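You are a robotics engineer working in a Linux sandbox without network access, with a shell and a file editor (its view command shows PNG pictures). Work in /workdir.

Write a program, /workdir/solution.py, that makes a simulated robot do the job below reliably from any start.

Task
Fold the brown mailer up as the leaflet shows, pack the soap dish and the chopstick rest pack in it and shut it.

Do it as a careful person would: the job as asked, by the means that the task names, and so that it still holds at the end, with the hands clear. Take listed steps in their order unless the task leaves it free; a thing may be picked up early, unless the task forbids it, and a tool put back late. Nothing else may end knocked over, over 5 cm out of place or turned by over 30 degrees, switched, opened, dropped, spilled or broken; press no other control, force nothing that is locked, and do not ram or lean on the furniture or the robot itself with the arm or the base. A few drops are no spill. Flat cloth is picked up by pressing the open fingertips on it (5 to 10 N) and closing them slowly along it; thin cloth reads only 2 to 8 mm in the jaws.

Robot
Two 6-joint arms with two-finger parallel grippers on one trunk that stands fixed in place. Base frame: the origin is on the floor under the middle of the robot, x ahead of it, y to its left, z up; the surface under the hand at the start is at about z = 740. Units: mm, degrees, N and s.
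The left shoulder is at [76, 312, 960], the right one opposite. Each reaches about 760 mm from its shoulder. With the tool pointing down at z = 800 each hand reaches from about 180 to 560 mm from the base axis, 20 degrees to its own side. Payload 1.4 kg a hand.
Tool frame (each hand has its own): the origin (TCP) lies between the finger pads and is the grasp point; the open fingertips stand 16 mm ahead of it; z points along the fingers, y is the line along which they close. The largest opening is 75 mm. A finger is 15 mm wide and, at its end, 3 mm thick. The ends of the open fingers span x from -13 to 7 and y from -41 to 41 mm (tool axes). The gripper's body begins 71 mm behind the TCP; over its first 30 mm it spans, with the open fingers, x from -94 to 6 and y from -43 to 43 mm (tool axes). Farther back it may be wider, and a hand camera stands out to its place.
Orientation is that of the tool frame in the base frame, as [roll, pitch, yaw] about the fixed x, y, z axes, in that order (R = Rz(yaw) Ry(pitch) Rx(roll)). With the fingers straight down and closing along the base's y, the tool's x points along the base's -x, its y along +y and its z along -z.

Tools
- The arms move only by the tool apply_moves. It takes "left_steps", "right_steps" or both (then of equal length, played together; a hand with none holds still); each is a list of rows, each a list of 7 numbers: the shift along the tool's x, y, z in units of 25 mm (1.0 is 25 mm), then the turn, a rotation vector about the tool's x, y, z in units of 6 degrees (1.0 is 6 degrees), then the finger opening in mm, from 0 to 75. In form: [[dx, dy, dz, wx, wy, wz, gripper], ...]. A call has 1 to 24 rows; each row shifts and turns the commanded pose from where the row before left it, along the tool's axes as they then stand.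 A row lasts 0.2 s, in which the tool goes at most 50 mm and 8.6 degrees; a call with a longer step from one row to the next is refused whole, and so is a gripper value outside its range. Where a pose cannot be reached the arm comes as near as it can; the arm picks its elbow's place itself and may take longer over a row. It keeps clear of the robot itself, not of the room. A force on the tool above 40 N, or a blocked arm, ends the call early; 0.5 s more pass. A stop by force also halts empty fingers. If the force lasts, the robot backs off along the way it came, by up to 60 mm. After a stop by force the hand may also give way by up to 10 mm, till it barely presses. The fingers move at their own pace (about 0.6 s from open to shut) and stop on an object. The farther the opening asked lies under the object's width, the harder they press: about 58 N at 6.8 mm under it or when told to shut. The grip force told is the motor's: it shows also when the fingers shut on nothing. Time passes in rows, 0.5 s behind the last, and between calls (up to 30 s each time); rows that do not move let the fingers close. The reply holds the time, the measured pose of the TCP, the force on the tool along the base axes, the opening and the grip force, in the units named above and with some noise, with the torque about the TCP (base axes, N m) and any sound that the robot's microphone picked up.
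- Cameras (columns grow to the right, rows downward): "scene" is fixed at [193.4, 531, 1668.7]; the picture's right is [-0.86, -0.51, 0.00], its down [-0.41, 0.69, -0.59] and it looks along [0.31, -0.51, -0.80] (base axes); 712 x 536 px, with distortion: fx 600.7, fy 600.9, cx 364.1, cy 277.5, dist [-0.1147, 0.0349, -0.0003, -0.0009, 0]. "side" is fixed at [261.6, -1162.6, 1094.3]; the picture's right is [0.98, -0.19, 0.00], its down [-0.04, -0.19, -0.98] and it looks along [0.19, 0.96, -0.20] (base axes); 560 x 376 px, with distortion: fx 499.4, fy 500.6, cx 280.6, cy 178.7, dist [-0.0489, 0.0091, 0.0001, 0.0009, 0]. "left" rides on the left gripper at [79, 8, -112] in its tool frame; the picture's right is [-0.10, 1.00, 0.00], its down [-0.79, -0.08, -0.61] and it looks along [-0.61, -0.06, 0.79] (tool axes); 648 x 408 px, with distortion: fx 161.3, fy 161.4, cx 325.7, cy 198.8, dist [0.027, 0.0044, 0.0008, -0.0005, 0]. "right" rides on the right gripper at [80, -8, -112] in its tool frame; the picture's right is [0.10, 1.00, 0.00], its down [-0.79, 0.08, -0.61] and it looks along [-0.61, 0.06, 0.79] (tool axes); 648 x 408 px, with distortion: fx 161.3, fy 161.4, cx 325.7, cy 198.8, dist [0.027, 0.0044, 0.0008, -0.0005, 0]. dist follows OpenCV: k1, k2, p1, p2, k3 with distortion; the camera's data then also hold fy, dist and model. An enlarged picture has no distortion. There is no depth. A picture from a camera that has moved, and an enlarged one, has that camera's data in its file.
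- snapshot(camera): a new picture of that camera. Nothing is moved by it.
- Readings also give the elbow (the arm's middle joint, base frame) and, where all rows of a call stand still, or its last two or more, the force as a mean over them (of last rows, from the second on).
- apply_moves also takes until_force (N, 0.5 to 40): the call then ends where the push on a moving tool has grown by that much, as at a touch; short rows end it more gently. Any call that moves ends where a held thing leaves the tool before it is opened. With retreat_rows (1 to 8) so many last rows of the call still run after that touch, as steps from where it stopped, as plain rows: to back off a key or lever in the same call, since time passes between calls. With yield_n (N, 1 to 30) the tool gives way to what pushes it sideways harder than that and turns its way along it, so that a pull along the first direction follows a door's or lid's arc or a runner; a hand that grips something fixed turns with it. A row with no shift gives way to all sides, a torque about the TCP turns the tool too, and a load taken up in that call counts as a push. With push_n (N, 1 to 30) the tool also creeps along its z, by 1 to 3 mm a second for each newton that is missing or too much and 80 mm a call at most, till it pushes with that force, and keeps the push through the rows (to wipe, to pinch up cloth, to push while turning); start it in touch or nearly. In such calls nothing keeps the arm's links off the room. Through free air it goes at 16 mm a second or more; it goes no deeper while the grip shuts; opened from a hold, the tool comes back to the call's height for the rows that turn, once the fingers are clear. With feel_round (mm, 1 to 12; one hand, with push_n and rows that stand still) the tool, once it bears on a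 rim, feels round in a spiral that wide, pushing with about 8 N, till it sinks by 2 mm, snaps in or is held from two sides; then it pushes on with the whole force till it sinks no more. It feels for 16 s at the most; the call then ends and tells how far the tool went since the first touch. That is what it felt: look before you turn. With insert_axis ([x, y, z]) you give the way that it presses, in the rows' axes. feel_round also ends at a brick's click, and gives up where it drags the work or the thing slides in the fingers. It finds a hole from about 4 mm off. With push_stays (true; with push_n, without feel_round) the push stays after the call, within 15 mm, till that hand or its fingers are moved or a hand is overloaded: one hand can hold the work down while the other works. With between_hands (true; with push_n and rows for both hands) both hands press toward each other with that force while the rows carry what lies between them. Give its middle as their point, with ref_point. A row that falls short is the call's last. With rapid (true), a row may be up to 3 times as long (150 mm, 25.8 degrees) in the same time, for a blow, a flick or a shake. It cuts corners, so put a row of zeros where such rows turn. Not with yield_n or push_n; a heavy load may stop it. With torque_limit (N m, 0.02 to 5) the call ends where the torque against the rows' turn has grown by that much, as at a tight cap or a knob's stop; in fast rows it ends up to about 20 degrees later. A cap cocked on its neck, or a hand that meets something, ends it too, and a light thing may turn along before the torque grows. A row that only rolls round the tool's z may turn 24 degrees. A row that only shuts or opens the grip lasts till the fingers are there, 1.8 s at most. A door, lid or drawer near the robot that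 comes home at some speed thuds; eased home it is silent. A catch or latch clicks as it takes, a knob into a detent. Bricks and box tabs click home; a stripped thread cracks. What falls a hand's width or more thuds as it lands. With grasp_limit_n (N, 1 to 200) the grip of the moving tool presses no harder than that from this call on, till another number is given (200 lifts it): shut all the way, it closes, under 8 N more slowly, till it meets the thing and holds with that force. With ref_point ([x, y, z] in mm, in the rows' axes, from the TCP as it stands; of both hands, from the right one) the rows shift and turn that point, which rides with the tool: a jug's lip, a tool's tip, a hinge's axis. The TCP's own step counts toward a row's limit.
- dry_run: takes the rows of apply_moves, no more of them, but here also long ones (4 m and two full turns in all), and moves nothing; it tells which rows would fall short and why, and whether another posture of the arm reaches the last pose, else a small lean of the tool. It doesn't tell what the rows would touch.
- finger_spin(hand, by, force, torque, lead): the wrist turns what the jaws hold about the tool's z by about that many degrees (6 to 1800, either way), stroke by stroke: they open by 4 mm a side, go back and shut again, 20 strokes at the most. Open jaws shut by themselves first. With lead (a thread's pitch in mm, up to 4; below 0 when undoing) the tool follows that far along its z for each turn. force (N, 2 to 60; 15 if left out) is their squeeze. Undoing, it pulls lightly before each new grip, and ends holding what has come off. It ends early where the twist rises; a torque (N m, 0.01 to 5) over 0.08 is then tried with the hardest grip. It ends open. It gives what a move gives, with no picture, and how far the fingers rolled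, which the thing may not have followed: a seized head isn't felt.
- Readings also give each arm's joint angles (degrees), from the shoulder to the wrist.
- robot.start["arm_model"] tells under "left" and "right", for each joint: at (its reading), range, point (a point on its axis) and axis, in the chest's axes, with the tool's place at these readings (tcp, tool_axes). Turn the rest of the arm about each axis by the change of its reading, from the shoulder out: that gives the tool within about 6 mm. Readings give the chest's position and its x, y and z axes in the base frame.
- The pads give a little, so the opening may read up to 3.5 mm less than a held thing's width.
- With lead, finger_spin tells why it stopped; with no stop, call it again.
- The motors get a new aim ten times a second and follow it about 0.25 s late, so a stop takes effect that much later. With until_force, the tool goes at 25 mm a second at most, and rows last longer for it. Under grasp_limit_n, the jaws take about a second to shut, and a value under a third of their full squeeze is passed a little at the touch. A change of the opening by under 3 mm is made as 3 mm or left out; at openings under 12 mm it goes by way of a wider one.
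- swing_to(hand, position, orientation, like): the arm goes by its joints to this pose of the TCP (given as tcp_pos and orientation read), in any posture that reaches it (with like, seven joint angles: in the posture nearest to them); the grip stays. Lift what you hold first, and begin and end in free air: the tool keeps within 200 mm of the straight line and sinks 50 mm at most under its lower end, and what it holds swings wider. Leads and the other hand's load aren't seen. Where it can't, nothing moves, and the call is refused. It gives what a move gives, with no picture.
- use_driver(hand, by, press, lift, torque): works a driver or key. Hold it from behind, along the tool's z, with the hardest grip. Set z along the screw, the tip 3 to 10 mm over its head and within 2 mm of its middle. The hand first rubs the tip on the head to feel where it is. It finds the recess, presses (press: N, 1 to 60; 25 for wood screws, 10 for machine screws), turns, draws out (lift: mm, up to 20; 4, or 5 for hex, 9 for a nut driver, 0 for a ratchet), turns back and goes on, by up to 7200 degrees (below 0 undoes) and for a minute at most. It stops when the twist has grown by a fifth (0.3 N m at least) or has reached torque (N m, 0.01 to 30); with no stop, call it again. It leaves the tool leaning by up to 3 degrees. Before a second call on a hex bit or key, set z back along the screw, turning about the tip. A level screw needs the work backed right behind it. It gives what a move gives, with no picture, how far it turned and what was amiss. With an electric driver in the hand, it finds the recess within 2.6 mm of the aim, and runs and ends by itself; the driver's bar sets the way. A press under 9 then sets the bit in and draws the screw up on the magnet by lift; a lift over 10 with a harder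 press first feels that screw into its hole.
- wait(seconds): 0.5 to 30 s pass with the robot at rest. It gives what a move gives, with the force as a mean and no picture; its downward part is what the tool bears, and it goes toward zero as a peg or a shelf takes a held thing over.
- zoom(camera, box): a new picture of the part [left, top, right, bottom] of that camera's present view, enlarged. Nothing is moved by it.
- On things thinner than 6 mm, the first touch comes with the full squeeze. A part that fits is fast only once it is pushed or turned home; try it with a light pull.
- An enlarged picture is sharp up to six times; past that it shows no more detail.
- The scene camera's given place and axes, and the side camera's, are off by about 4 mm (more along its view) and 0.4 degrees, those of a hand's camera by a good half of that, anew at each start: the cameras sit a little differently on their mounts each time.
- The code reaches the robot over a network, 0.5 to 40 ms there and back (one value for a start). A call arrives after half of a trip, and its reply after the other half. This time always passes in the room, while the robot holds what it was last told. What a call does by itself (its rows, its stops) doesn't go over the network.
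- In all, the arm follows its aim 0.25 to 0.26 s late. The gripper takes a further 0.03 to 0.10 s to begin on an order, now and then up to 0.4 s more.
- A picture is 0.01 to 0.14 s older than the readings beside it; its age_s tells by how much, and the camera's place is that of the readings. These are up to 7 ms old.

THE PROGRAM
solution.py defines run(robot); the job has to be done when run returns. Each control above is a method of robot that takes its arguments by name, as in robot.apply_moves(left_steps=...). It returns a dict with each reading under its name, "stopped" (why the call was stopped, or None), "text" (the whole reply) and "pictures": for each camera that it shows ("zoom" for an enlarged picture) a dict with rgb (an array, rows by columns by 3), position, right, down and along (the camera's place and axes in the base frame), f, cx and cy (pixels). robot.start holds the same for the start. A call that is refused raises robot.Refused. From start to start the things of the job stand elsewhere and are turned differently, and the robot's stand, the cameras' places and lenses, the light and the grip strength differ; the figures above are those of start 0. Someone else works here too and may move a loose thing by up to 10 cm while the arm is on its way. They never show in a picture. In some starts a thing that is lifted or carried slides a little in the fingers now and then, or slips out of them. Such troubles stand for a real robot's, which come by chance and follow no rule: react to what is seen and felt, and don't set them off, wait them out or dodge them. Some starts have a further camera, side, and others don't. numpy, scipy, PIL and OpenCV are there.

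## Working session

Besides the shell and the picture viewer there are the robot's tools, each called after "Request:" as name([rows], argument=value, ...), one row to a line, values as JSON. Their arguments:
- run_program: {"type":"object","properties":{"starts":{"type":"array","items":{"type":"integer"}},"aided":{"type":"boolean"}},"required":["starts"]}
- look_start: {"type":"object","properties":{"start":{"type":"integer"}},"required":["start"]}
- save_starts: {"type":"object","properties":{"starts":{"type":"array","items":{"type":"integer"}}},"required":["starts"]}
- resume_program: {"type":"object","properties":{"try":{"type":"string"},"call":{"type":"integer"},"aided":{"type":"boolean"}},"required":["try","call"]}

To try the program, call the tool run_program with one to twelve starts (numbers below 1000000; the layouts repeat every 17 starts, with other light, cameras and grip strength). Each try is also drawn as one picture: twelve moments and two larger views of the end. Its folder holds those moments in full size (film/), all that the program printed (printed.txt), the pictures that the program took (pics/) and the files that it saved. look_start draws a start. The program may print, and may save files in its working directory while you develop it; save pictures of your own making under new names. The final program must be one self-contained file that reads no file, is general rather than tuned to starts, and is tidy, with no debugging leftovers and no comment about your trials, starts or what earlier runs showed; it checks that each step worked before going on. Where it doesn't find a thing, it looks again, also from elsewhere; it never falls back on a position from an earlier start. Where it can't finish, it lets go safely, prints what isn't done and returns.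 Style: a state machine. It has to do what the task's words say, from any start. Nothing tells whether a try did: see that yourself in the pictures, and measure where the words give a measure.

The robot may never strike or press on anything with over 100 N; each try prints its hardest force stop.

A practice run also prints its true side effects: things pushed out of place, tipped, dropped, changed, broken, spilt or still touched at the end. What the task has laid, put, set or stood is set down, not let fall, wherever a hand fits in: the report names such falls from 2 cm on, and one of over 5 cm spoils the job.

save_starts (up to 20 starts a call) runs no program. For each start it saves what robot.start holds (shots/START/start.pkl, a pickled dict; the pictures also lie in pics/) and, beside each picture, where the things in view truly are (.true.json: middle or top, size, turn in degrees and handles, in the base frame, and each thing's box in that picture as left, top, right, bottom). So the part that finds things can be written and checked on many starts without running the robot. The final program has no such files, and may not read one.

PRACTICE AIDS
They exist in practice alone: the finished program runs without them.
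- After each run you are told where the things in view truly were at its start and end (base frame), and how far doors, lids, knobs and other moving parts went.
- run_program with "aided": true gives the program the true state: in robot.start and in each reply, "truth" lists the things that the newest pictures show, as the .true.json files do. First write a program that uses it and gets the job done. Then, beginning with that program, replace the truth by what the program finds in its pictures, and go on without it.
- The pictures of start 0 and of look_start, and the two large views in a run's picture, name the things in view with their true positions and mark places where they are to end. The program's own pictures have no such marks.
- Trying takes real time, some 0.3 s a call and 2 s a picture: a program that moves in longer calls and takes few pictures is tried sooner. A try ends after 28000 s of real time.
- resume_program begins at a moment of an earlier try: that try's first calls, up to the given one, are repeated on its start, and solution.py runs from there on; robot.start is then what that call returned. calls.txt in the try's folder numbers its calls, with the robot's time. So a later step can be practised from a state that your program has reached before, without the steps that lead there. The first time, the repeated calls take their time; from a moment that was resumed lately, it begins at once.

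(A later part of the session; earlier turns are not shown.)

```bash
cd /workdir && ls && wc -l src/*.py
```

```text
a.py
at.py
dry.py
exp
geo.py
lg.py
mk.py
p
pics
pk.py
rect.py
runs
shots
show.py
solution.py
src
src_060
start0
sub.py
t2.py
t3.py
t4.py
tools.py
trk.py
truthtab.py
tt.py
   137 src/base.py
   139 src/find.py
   346 src/fit.py
   462 src/job.py
   101 src/model.py
   283 src/rig.py
   251 src/rig_old.py
   287 src/work.py
  2006 total
```

```bash
cd /workdir && cat src/base.py src/model.py
```

```text
import collections
import contextlib
import copy
import itertools
import math
import re

import cv2
import numpy as np
from scipy import ndimage, optimize
from scipy.spatial.transform import Rotation

HANDS = ("left", "right")
TABLE = 740.0
X, Y, Z = np.eye(3)


def vec(*a):
    return np.array(a, float)


def unit(v):
    v = np.asarray(v, float)
    return v / np.linalg.norm(v)


def rot(axis, deg):
    return cv2.Rodrigues(unit(axis) * math.radians(deg))[0]


def rotvec(R):
    """Rotation vector of R in degrees."""
    return np.degrees(Rotation.from_matrix(R).as_rotvec())


def from_rotvec(w):
    return cv2.Rodrigues(np.radians(np.asarray(w, float)))[0]


def frame(R=None, p=(0, 0, 0)):
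    T = np.eye(4)
    if R is not None:
        T[:3, :3] = R
    T[:3, 3] = p
    return T


def inv(T):
    return frame(T[:3, :3].T, -T[:3, :3].T @ T[:3, 3])


def apply(T, pts):
    return np.asarray(pts, float) @ T[:3, :3].T + T[:3, 3]


def about(point, axis, deg):
    R = rot(axis, deg)
    return frame(R, np.asarray(point, float) - R @ point)


def blend(A, B, s):
    R = A[:3, :3] @ from_rotvec(s * rotvec(A[:3, :3].T @ B[:3, :3]))
    return frame(R, A[:3, 3] + s * (B[:3, 3] - A[:3, 3]))


def wrap(deg):
    return (deg + 180) % 360 - 180


def sin(deg):
    return np.sin(np.radians(deg))


def cos(deg):
    return np.cos(np.radians(deg))


def atan2(y, x):
    return np.degrees(np.arctan2(y, x))


def yaw_of(T):
    return atan2(T[1, 0], T[0, 0])


def shifted(T, d):
    return frame(T[:3, :3], T[:3, 3] + d)


class Kinematics:
    """Forward and inverse kinematics of one arm, from the model that the robot gives."""

    USED = [0, 1, 3, 4, 5, 6]

    def __init__(self, start, hand):
        model = start["arm_model"][hand]
        self.side = 1 if hand == "right" else -1
        self.chest = frame(Rotation.from_matrix(np.array(start["chest axes"]).T).as_matrix(), start["chest position"])
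        self.at, self.range, self.points, self.axes = (np.array(model[key], float)[self.USED]
                                                       for key in ("at", "range", "point", "axis"))
        self.tool = frame(Rotation.from_matrix(np.array(model["tool_axes"]).T).as_matrix(), model["tcp"])
        tool, points, _ = self.chain(vec(0, 0, 90, 90, 90, 0))
        tool, (self.base, self.shoulder, elbow, knuckle, roll, _) = inv(self.chest) @ tool, apply(inv(self.chest), points)
        self.upper, self.fore = np.linalg.norm(elbow - self.shoulder), np.linalg.norm(knuckle - elbow)
        self.crook = atan2(knuckle[2] - elbow[2], knuckle[0] - elbow[0])
        self.link = knuckle[2] - roll[2]
        self.wrist = apply(inv(tool), knuckle - self.link * Z)

    def chain(self, q):
        """The tool's pose, and a point on each joint's axis with that axis."""
        T, points, axes = self.chest, [], []
        for p, a, d in zip(self.points, self.axes, q - self.at):
            points.append(apply(T, p))
            axes.append(T[:3, :3] @ unit(a))
            T = T @ about(p, a, d)
        return T @ self.tool, np.array(points), np.array(axes)

    def solve(self, T):
        """Joint angles for tool poses, and the degrees left to the nearest limit (below 0: out of reach)."""
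        T = inv(self.chest) @ T
        x, z, wrist = T[..., :3, 0], T[..., :3, 2], T[..., :3, :3] @ self.wrist + T[..., :3, 3]
        out = (wrist - self.base) * (1, 1, 0)
        radius = np.linalg.norm(out, axis=-1)
        out = out / radius[..., None]
        pitch = atan2(np.sum(z * out, -1), z[..., 2]) % 360
        swing = -np.degrees(np.arcsin(np.sum(z * np.cross(Z, out), -1).clip(-1, 1)))
        axis = cos(pitch)[..., None] * out - sin(pitch)[..., None] * Z
        roll = atan2(np.sum(np.cross(axis, x) * z, -1), np.sum(axis * x, -1))
        ahead = radius - (self.shoulder - self.base)[0] - self.link * sin(pitch)
        up = wrist[..., 2] - self.shoulder[2] - self.link * cos(pitch)
        stretch = (ahead ** 2 + up ** 2 - self.upper ** 2 - self.fore ** 2) / (2 * self.upper * self.fore)
        bend = np.degrees(np.arccos(stretch.clip(-1, 1)))
        lift = atan2(ahead, up) - atan2(self.fore * sin(bend), self.upper + self.fore * cos(bend))
        q = np.stack([self.side * atan2(out[..., 1], out[..., 0]), lift, bend + self.crook,
                      pitch - lift - bend - self.crook, 90 + self.side * swing, self.side * roll], -1)
        room = np.minimum(q - self.range[:, 0], self.range[:, 1] - q).min(-1)
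        return q, np.minimum(room, (bend - 15) / 2)


# The mailer, in its own frame: x along its length, y toward the lid, z up from the table.
CARD = 2.8
LID = 111.7


def mirrored(points):
    return [(-u, v) for u, v in reversed(points)]


def make_panels():
    """name -> (parent, a point on the crease, the crease's axis, outline on the flat blank)."""
    def both(half):
        return half + mirrored(half)

    notch = [(10.4 * math.sin(a), -117.5 + 10.4 * math.cos(a)) for a in np.radians([15, 52, 90])]
    panels = {
        "floor": (None, (0, 0), X, both([(98.3, -57.5), (98.3, 57.5)])),
        "front": ("floor", (0, -57.5), -X, both(notch + [(95.2, -117.5), (95.2, -57.5)])),
        "back": ("floor", (0, 57.5), X, both([(95.2, 57.5), (95.2, 117.6)])),
        "lid": ("back", (0, 117.6), X, both([(87.4, 117.6), (87.4, 229.6)])),
        "tuck": ("lid", (0, 229.3), X, both([(82.7, 229.6), (82.7, 261.5), (81.0, 270.0), (76.2, 277.1),
                                             (69.1, 281.8), (60.7, 283.5)])),
    }
    ear = [(95.2, 61.1), (144.6, 61.1), (148.6, 65.0), (148.6, 99.8), (123.9, 113.8), (95.2, 116.0)]
    tab = [(223.3, 19.6), (226.3, 21.6), (226.3, 39.0), (223.3, 41.0)]
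    sides = {
        "front_ear": ("front", 95.0, [(u, -v) for u, v in reversed(ear)]),
        "back_ear": ("back", 95.0, ear),
        "outer": ("floor", 98.3, [(98.3, -57.5), (103.5, -59.0), (158.6, -59.0),
                                  (158.6, 59.0), (103.5, 59.0), (98.3, 57.5)]),
        "top": ("outer", 158.3, [(158.6, -55.2), (165.0, -55.0), (165.0, 55.0), (158.6, 55.2)]),
        "inner": ("top", 165.0, [(165.0, -55.0), (223.3, -51.8)] + [(u, -v) for u, v in reversed(tab)] + tab
                  + [(223.3, 51.8), (165.0, 55.0)]),
        "wing": ("lid", 87.0, [(87.4, 120.9), (95.7, 122.3), (104.3, 126.3), (113.0, 133.0), (120.7, 141.6),
                               (129.0, 153.3), (138.3, 167.3), (138.3, 205.2), (87.4, 223.0)]),
    }
    for sign, tag in ((1, "R"), (-1, "L")):
        for name, (parent, u, outline) in sides.items():
            panels[name + tag] = (parent + tag if parent in sides else parent, (sign * u, 0), -sign * Y,
                                  outline if sign > 0 else mirrored(outline))
    return panels


PANELS = make_panels()
CREASES = [name for name in PANELS if name != "floor"]
FOLDS = [name for name in CREASES if not name.startswith("top")]
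SLOTS = [[(a * 89.6, b * 18.3), (a * 89.6, b * 42.3), (a * 94.2, b * 42.3), (a * 94.2, b * 18.3)][::a * b]
         for a in (1, -1) for b in (1, -1)]


def panel_frames(angles):
    """For each panel, the motion that takes it from the flat blank to its folded place."""
    frames = {"floor": np.eye(4)}
    for name in CREASES:
        parent, point, axis, _ = PANELS[name]
        frames[name] = frames[parent] @ about(vec(*point, CARD / 2), axis, angles.get(name, 0.0))
    return frames


class View:
    """A picture with its camera."""

    def __init__(self, picture):
        self.rgb = np.ascontiguousarray(picture["rgb"], np.uint8)
        axes = np.array([picture["right"], picture["down"], picture["along"]], float).T
        self.pose = frame(Rotation.from_matrix(axes).as_matrix(), picture["position"])
        self.f = vec(picture["f"], picture.get("fy", picture["f"]))
        self.c = vec(picture["cx"], picture["cy"])
        self.dist = np.array(picture.get("dist", np.zeros(5)), float)
        self.size = vec(self.rgb.shape[1], self.rgb.shape[0])
        self.covered = np.zeros(self.rgb.shape[:2], bool)
        self.given, self.pivot, self.offset = self.pose.copy(), self.pose[:3, 3].copy(), np.zeros(6)
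        self.doubt = np.diag(vec(4, 4, 4, 0.4, 0.4, 0.4) ** 2)

    def distort(self, n):
        k1, k2, p1, p2, k3 = self.dist
        x, y = n[..., 0], n[..., 1]
        r = x * x + y * y
        g = 1 + r * (k1 + r * (k2 + r * k3))
        return np.stack([x * g + 2 * p1 * x * y + p2 * (r + 2 * x * x),
                         y * g + p1 * (r + 2 * y * y) + 2 * p2 * x * y], -1)

    def pixels(self, local):
        """Pixels of points given in the camera's own frame."""
        return self.distort(local[..., :2] / np.maximum(local[..., 2:], 1.0)) * self.f + self.c

    def project(self, points):
        return self.pixels(apply(inv(self.pose), points))

    def rays(self, px):
        d = (np.asarray(px, float) - self.c) / self.f
        n = d.copy()
        for _ in range(25):
            n = n + 0.6 * (d - self.distort(n))
        return np.concatenate([n, np.ones_like(n[..., :1])], -1) @ self.pose[:3, :3].T

    def on_plane(self, px, z):
        r = self.rays(px)
        return self.pose[:3, 3] + r * ((z - self.pose[2, 3]) / r[..., 2:])
```

```bash
cd /workdir && cat src/fit.py
```

```text
NAMES = list(PANELS)
RASTER_ORIGIN = vec(-240, -130)
FLAT = [15, 15, 0.01, 0.01, 0.01, 5]    # how far the pose of a mailer that lies on the table may be off


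def make_raster():
    """The flat blank at 2 px a millimetre; each pixel holds its panel's number plus one."""
    raster = np.zeros((860, 960), np.uint8)
    shapes = [(PANELS[name][3], i + 1) for i, name in enumerate(NAMES)] + [(slot, 0) for slot in SLOTS]
    for outline, value in shapes:
        cv2.fillPoly(raster, [np.round((np.array(outline) - RASTER_ORIGIN) * 2).astype(np.int32)], value)
    return raster


RASTER = make_raster()


def panel_at(uv):
    """Number of the panel at these places of the flat blank, or -1."""
    ij = np.round((np.nan_to_num(uv).clip(-999, 999) - RASTER_ORIGIN) * 2).astype(int)
    return RASTER[ij[..., 1].clip(0, RASTER.shape[0] - 1), ij[..., 0].clip(0, RASTER.shape[1] - 1)].astype(int) - 1


def make_rim():
    """Points along all outlines: panel, place, outward normal, and the panel beyond a crease (-1 at a cut)."""
    rows = []
    for i, name in enumerate(NAMES):
        for outline in [PANELS[name][3]] + (SLOTS if name == "floor" else []):
            corners = np.array(outline, float)
            for a, b in zip(corners, np.roll(corners, -1, 0)):
                count = int(np.linalg.norm(b - a) / 4 + 0.3)
                for s in (np.arange(count) + 0.5) / max(count, 1):
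                    p, n = a + s * (b - a), unit([b[1] - a[1], a[0] - b[0]])
                    if panel_at(p + 1.2 * n) == i:
                        n = -n
                    rows.append([i, *p, *n, panel_at(p + 1.2 * n)])
    rows = np.array(rows)
    return rows[:, 0].astype(int), rows[:, 1:3], rows[:, 3:5], rows[:, 5].astype(int)


RIM_PANEL, RIM_AT, RIM_OUT, RIM_BEYOND = make_rim()


def carried_by(crease):
    """Which panels move when this crease is folded."""
    def moves(name):
        return name is not None and (name == crease or moves(PANELS[name][0]))
    return np.array([moves(name) for name in NAMES])


CARRIED = {name: carried_by(name) for name in NAMES}


def hidden(points, own, frames, eye):
    """Which of the points lie behind another panel, seen from the eye."""
    out = np.zeros(len(points), bool)
    for i, T in enumerate(frames):
        back = inv(T)
        p, e = apply(back, points) - Z * CARD / 2, apply(back, eye) - Z * CARD / 2
        across = (p[:, 2] * e[2] < 0) & (own != i) & (np.abs(p[:, 2]) > 0.5)
        s = p[across, 2:] / (p[across, 2:] - e[2])
        out[across] |= panel_at((p[across] + s * (e - p[across]))[:, :2]) == i
    return out


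def hand_hulls(grip):
    """Convex parts of a gripper in its tool frame."""
    def slab(x0, x1, y0, y1, z):
        return [(x, y, z) for x in (x0, x1) for y in (y0, y1)]

    parts = []
    for s in (1, -1):
        y = s * grip / 2
        levels = [slab(-6, 5, y, y + 3 * s, 16), slab(-13, 7, y, y + 7 * s, 0),
                  slab(-46, 7, y, y + 21 * s, -42), slab(-94, 7, y, y + 27 * s, -62), slab(-94, 7, y, y + 27 * s, -72)]
        parts += [a + b for a, b in zip(levels, levels[1:])]
    parts.append(slab(-94, 7, -45, 45, -70) + slab(-94, 7, -45, 45, -96))
    ring = [(-44 + 33 * math.cos(a), 33 * math.sin(a)) for a in np.radians(np.arange(0, 360, 45))]
    parts.append([(x, y, z) for x, y in ring for z in (-96, -215)])
    return [np.array(part, float) for part in parts]


def chroma(rgb):
    log = np.log(rgb.astype(np.float32) + 6)
    return np.stack([log[..., 0] - log[..., 1], log[..., 1] - log[..., 2]], -1)


def sample(image, px):
    px = np.asarray(px, np.float32)
    return cv2.remap(image, px[..., 0], px[..., 1], cv2.INTER_LINEAR, borderMode=cv2.BORDER_REPLICATE)


def silhouette(view, hulls, margin):
    """The pixels that these convex bodies take up in the view."""
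    mask = np.zeros(view.rgb.shape[:2], np.uint8)
    for hull in hulls:
        local = apply(inv(view.pose), hull)
        near, far = local[local[:, 2] < 12], local[local[:, 2] >= 12]
        cuts = [a + (b - a) * (12 - a[2]) / (b[2] - a[2]) for a in near for b in far]
        if len(far):
            local = np.vstack([far] + cuts)
            n = local[:, :2] / local[:, 2:]
            scale = np.maximum(1, np.linalg.norm(n, axis=1, keepdims=True) / np.linalg.norm(view.c / view.f))
            px = view.distort(n / scale) * scale * view.f + view.c
            cv2.fillConvexPoly(mask, cv2.convexHull(np.round(px).astype(np.int32)), 1)
    return cv2.dilate(mask, np.ones((2 * margin + 1,) * 2, np.uint8)) > 0


def cover(view, hulls, margin):
    view.covered |= silhouette(view, hulls, margin)


def in_sight(view, points, border=4):
    """Pixels of the points, and which of them lie in the picture and clear of the robot."""
    local = apply(inv(view.pose), points)
    px = view.pixels(local)
    ok = (local[:, 2] > 15) & np.all((px > border) & (px < view.size - 1 - border), 1)
    ok &= np.all(np.abs(local[:, :2] * view.f / np.maximum(local[:, 2:], 1) + view.c - px) < 200, 1)
    ij = px[ok].round().astype(int)
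    ok[ok] = ~view.covered[ij[:, 1], ij[:, 0]]
    return px, ok


class Mailer:
    """Where the mailer lies and how far each crease is folded."""

    def __init__(self, pose, angles=None):
        self.pose = pose.copy()
        self.angles = {name: 0.0 for name in CREASES}
        self.angles.update(angles or {})

    def copy(self, **angles):
        """The mailer with other angles; a wall's top strip bends along with its inner wall."""
        tops = {"top" + name[-1]: angle for name, angle in angles.items() if name.startswith("inner")}
        return Mailer(self.pose, {**self.angles, **tops, **angles})

    def frames(self):
        frames = panel_frames(self.angles)
        return np.array([self.pose @ frames[name] for name in NAMES])

    def point(self, name, u, v):
        """Where a point of a panel's outer face now lies."""
        return apply(self.frames()[NAMES.index(name)], (u, v, 0))

    def hulls(self):
        return [apply(T, [(u, v, z) for u, v in PANELS[name][3] for z in (0, CARD)])
                for name, T in zip(NAMES, self.frames())]

    def knee(self, tag):
        """How far a side's inner wall is folded from its outer wall."""
        return self.angles["top" + tag] + self.angles["inner" + tag]

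    @property
    def yaw(self):
        return yaw_of(self.pose)


def facing_points(frames, panels, uv, eye):
    """Points on the faces that the panels turn to the eye, and how squarely the eye sees them."""
    T = frames[panels]
    side = np.einsum("ni,ni->n", T[:, :3, 2], eye - T[:, :3, 3]) - CARD / 2
    local = np.column_stack([uv, np.where(side > 0, CARD, 0.0)])
    points = np.einsum("nij,nj->ni", T[:, :3, :3], local) + T[:, :3, 3]
    return points, np.abs(side) / np.linalg.norm(points - eye, axis=1)


GRID = np.stack(np.meshgrid(np.arange(-222.0, 225, 6), np.arange(-114.0, 283, 6)), -1).reshape(-1, 2)
GRID = GRID[np.all([panel_at(GRID + d) >= 0 for d in ((0, 0), (3, 0), (-3, 0), (0, 3), (0, -3))], 0)]
GRID_PANEL = panel_at(GRID)


def learn_card(view, mailer):
    """Take the card's colour from where the mailer should be, and rate each pixel by it."""
    smooth = cv2.GaussianBlur(view.rgb.astype(np.float32), (0, 0), 0.7)
    tint, light = chroma(smooth), smooth.mean(2)
    px, ok = in_sight(view, facing_points(mailer.frames(), GRID_PANEL, GRID, view.pose[:3, 3])[0])
    ij = px[ok].round().astype(int)
    tints, lights = tint[ij[:, 1], ij[:, 0]], light[ij[:, 1], ij[:, 0]]
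    brown = (tints[:, 0] > 0.04) & (tints[:, 1] > 0.17) & (lights > 35)
    centre, level, palest = vec(0.22, 0.36), 130.0, 0.4
    if brown.sum() > 20:
        centre, level = np.median(tints[brown], 0), np.percentile(lights[brown], 75)
        palest = np.percentile(tints[tints[:, 0] > 0.04].sum(1), 25)
    view.brown = tint.sum(-1) > palest - 0.08
    d = tint - centre
    d = np.where(d > 0, d / 2, d)
    view.card = (np.exp(-(np.sum(d * d, -1) / 0.13 ** 2) ** 2) * np.clip(light / level * 8 - 1.2, 0, 1)).astype(np.float32)
    view.tone = (np.sqrt(smooth / level)).astype(np.float32)


def rim_in_view(view, frames, panels):
    """The panels' outline points that the view should show: numbers, places, pixels, normals and weights."""
    eye = view.pose[:3, 3]
    points, square = facing_points(frames, RIM_PANEL, RIM_AT, eye)
    px, ok = in_sight(view, points)
    folded = np.einsum("ni,ni->n", frames[RIM_PANEL, :3, 2], frames[RIM_BEYOND, :3, 2]) < 0.7
    outside = np.einsum("ni,ni->n", frames[RIM_PANEL, :3, 2], eye - points) < 0
    ok &= panels[RIM_PANEL] & (square > 0.06) & ((RIM_BEYOND < 0) | (folded & outside))
    ok[ok] = ~hidden(points[ok], RIM_PANEL[ok], frames, eye)
    index = np.flatnonzero(ok)
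    points, px, R, out = points[ok], px[ok], frames[RIM_PANEL[ok], :3, :2], RIM_OUT[ok]
    along = view.project(points + np.einsum("nij,nj->ni", R, out[:, ::-1] * (1, -1))) - px
    outward = view.project(points + np.einsum("nij,nj->ni", R, out)) - px
    length = np.linalg.norm(along, axis=1) + 1e-9
    normal = along[:, ::-1] * (1, -1) / length[:, None]
    normal *= np.sign(np.sum(normal * outward, 1))[:, None]
    return index, points, px, normal, np.minimum(1.0, length)


def edge_strength(view, px, normal, reach):
    """How much each place along the normals looks like the end of a card face."""
    steps = np.arange(-reach - 3, reach + 3.01, 0.5)
    line = px[:, None] + steps[None, :, None] * normal[:, None]
    along = normal[:, None, ::-1] * (1, -1)
    tone = sum(sample(view.tone, line + s * along) for s in (-1.2, 0, 1.2)) / 3
    card = sample(view.card, line)
    free = sample((~view.covered).astype(np.float32), line)
    jump = np.linalg.norm(tone[:, 8:-4] - tone[:, 4:-8], axis=2)
    return steps[6:-6], jump, np.maximum(card[:, :-12], card[:, 2:-10]) * free[:, 12:] * free[:, :-12]


def match_edges(view, px, normal, reach):
    """Distance along each normal to the likeliest edge, and the trust in it."""
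    steps, jump, inside = edge_strength(view, px, normal, reach)
    peak = (jump >= np.roll(jump, 1, 1)) & (jump > np.roll(jump, -1, 1))
    peak[:, [0, -1]] = False
    score = peak * inside * np.clip((jump - 0.025) / 0.08, 0, 1)
    best = np.argmax(score * np.exp(-0.5 * (steps / (0.7 * reach)) ** 2), 1).clip(1, len(steps) - 2)
    rows = np.arange(len(px))
    a, b, c = jump[rows, best - 1], jump[rows, best], jump[rows, best + 1]
    shift = np.clip(0.5 * (a - c) / np.minimum(a - 2 * b + c, -1e-6), -1, 1)
    return steps[best] + 0.5 * shift, score[rows, best]


def twist(centre, x):
    """A small motion: a shift, and a turn in degrees about the centre."""
    R = from_rotvec(x[3:])
    return frame(R, centre - R @ centre + x[:3])


def fit_mailer(views, guess, slack, loose, reaches=(14, 14, 10, 10, 7, 5, 4, 3, 3), panels=CARRIED["floor"]):
    """Fit the mailer's pose, its loose creases and the cameras' poses to the edges in the views.

    slack holds how far the pose may be off (mm and degrees), loose the same for each crease, and
    view.doubt the covariance of each camera's pose. Returns the mailer; the views are corrected in place.
    """
    creases = list(loose)
    first = 6 + len(creases)
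    n = first + 6 * len(views)
    prior = np.zeros((n, n))
    prior[:first, :first] = np.diag(1 / np.r_[slack, [loose[c] for c in creases]] ** 2)
    for k, view in enumerate(views):
        prior[first + 6 * k:first + 6 * k + 6, first + 6 * k:first + 6 * k + 6] = np.linalg.inv(view.doubt)
    x = np.zeros(n)
    for k, view in enumerate(views):
        x[first + 6 * k:first + 6 * k + 6] = view.offset
    mailer = guess.copy()
    for reach in reaches:
        frames = mailer.frames()
        H, g = prior.copy(), -prior @ x
        found, sought = np.zeros(len(NAMES)), np.zeros(len(NAMES))
        for k, view in enumerate(views):
            index, points, px, normal, share = rim_in_view(view, frames, panels)
            if len(index) == 0:
                continue
            gap, trust = match_edges(view, px, normal, reach)
            slope = np.stack([np.sum((view.project(points + 0.1 * d) - px) * normal, 1) * 10 for d in (X, Y, Z)], 1)
            J = np.zeros((len(index), n))
            J[:, :3], J[:, 3:6] = slope, np.radians(np.cross(points - mailer.pose[:3, 3], slope))
            for j, name in enumerate(creases):
                T = frames[NAMES.index(name)]
                arm = points - apply(T, vec(*PANELS[name][1], CARD / 2))
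                swing = np.radians(np.cross(T[:3, :3] @ PANELS[name][2], arm))
                J[:, 6 + j] = np.sum(swing * slope, 1) * CARRIED[name][RIM_PANEL[index]]
            c = first + 6 * k
            J[:, c:c + 3], J[:, c + 3:c + 6] = -slope, -np.radians(np.cross(points - view.pivot, slope))
            noise = 0.7 + 0.3 * reach
            weight = share * trust / (1 + (gap / (0.25 * reach)) ** 2) / noise ** 2
            weight *= np.where(RIM_BEYOND[index] < 0, 1.0, 0.3)
            H += J.T @ (J * weight[:, None])
            g += J.T @ (weight * gap)
            good = share * (trust > 0.3) * (np.abs(gap) < 1.5)
            found += np.bincount(RIM_PANEL[index], good, len(NAMES))
            sought += np.bincount(RIM_PANEL[index], share, len(NAMES))
        x += np.linalg.solve(H, g)
        mailer = Mailer(twist(guess.pose[:3, 3], x[:6]) @ guess.pose, guess.angles)
        for j, name in enumerate(creases):
            mailer.angles[name] += x[6 + j]
        for k, view in enumerate(views):
            view.offset = x[first + 6 * k:first + 6 * k + 6].copy()
            view.pose = twist(view.pivot, view.offset) @ view.given
    mailer.spread = dict(zip(creases, np.sqrt(np.diag(np.linalg.inv(H)))[6:first]))
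    mailer.found, mailer.sought = dict(zip(NAMES, found)), dict(zip(NAMES, sought))
    mailer.quality, mailer.support = found.sum() / max(sought.sum(), 1.0), found.sum() - 0.5 * sought.sum()
    return mailer


def edge_support(view, mailer, panels):
    """How well the edges in the view bear out the outlines of these panels."""
    index, _, px, normal, share = rim_in_view(view, mailer.frames(), panels)
    if len(index) == 0:
        return 0.0
    gap, trust = match_edges(view, px, normal, 5)
    return float(np.sum(share * (trust * np.exp(-0.5 * (gap / 2.5) ** 2) - 0.3)))


def filling(view, mailer):
    """By how many square centimetres card outweighs table within the mailer's silhouette."""
    inside = silhouette(view, mailer.hulls(), 0) & ~view.covered
    scale = np.linalg.norm((mailer.pose - view.pose)[:3, 3]) / view.f[0] / 10
    return np.sum(view.card[inside] - is_table(view.rgb[inside])) * scale ** 2


def track(views, guess, unsure, fast):
    """Fit the mailer near a guess; unsure tells for some creases by how many degrees the guess may be off."""
    def known(pending):
        return ~np.any([CARRIED[name] for name in pending] + [~CARRIED["floor"]], 0)

    pending = [name for name in CREASES if name in unsure and name not in fast]
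    for view in views:
        learn_card(view, guess)
    mailer = fit_mailer(views, guess, FLAT, {}, (24, 18, 14, 10, 7, 5, 3), known(pending))
    while pending:
        name = pending.pop(0)
        panels = CARRIED[name] & known(pending)
        changes = np.arange(-2.5 * unsure[name], 2.51 * unsure[name], 1.5 if name.startswith(("inner", "back")) else 2.5)
        options = [mailer.copy(**{name: guess.angles[name] + change}) for change in changes]
        scores = [sum(edge_support(view, option, panels) for view in views) for option in options]
        mailer = options[int(np.argmax(scores - (changes / unsure[name]) ** 2))]
    loose = {name: 4.0 if name in unsure else 1.5 for name in FOLDS if name not in fast}
    mailer = fit_mailer(views, mailer, [5, 5, 0.3, 0.2, 0.2, 2], loose, (7, 5, 4, 3, 3))
    mailer.support += sum(filling(view, mailer) for view in views if view.name not in HANDS)
    return mailer


def mend(views, mailer, fast):
    """Seek widely for the panels whose outlines the views do not bear out, and keep what fits clearly better."""
    for doubt in (8, 40):
        lost = [name for name in FOLDS if name not in fast and mailer.found[name] < 0.45 * mailer.sought[name] - 3]
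        if lost:
            other = track(views, mailer, dict.fromkeys(lost, doubt), fast)
            if other.support > mailer.support + 12 and sum(other.found.values()) > sum(mailer.found.values()) + 12:
                mailer = other
    return mailer
```

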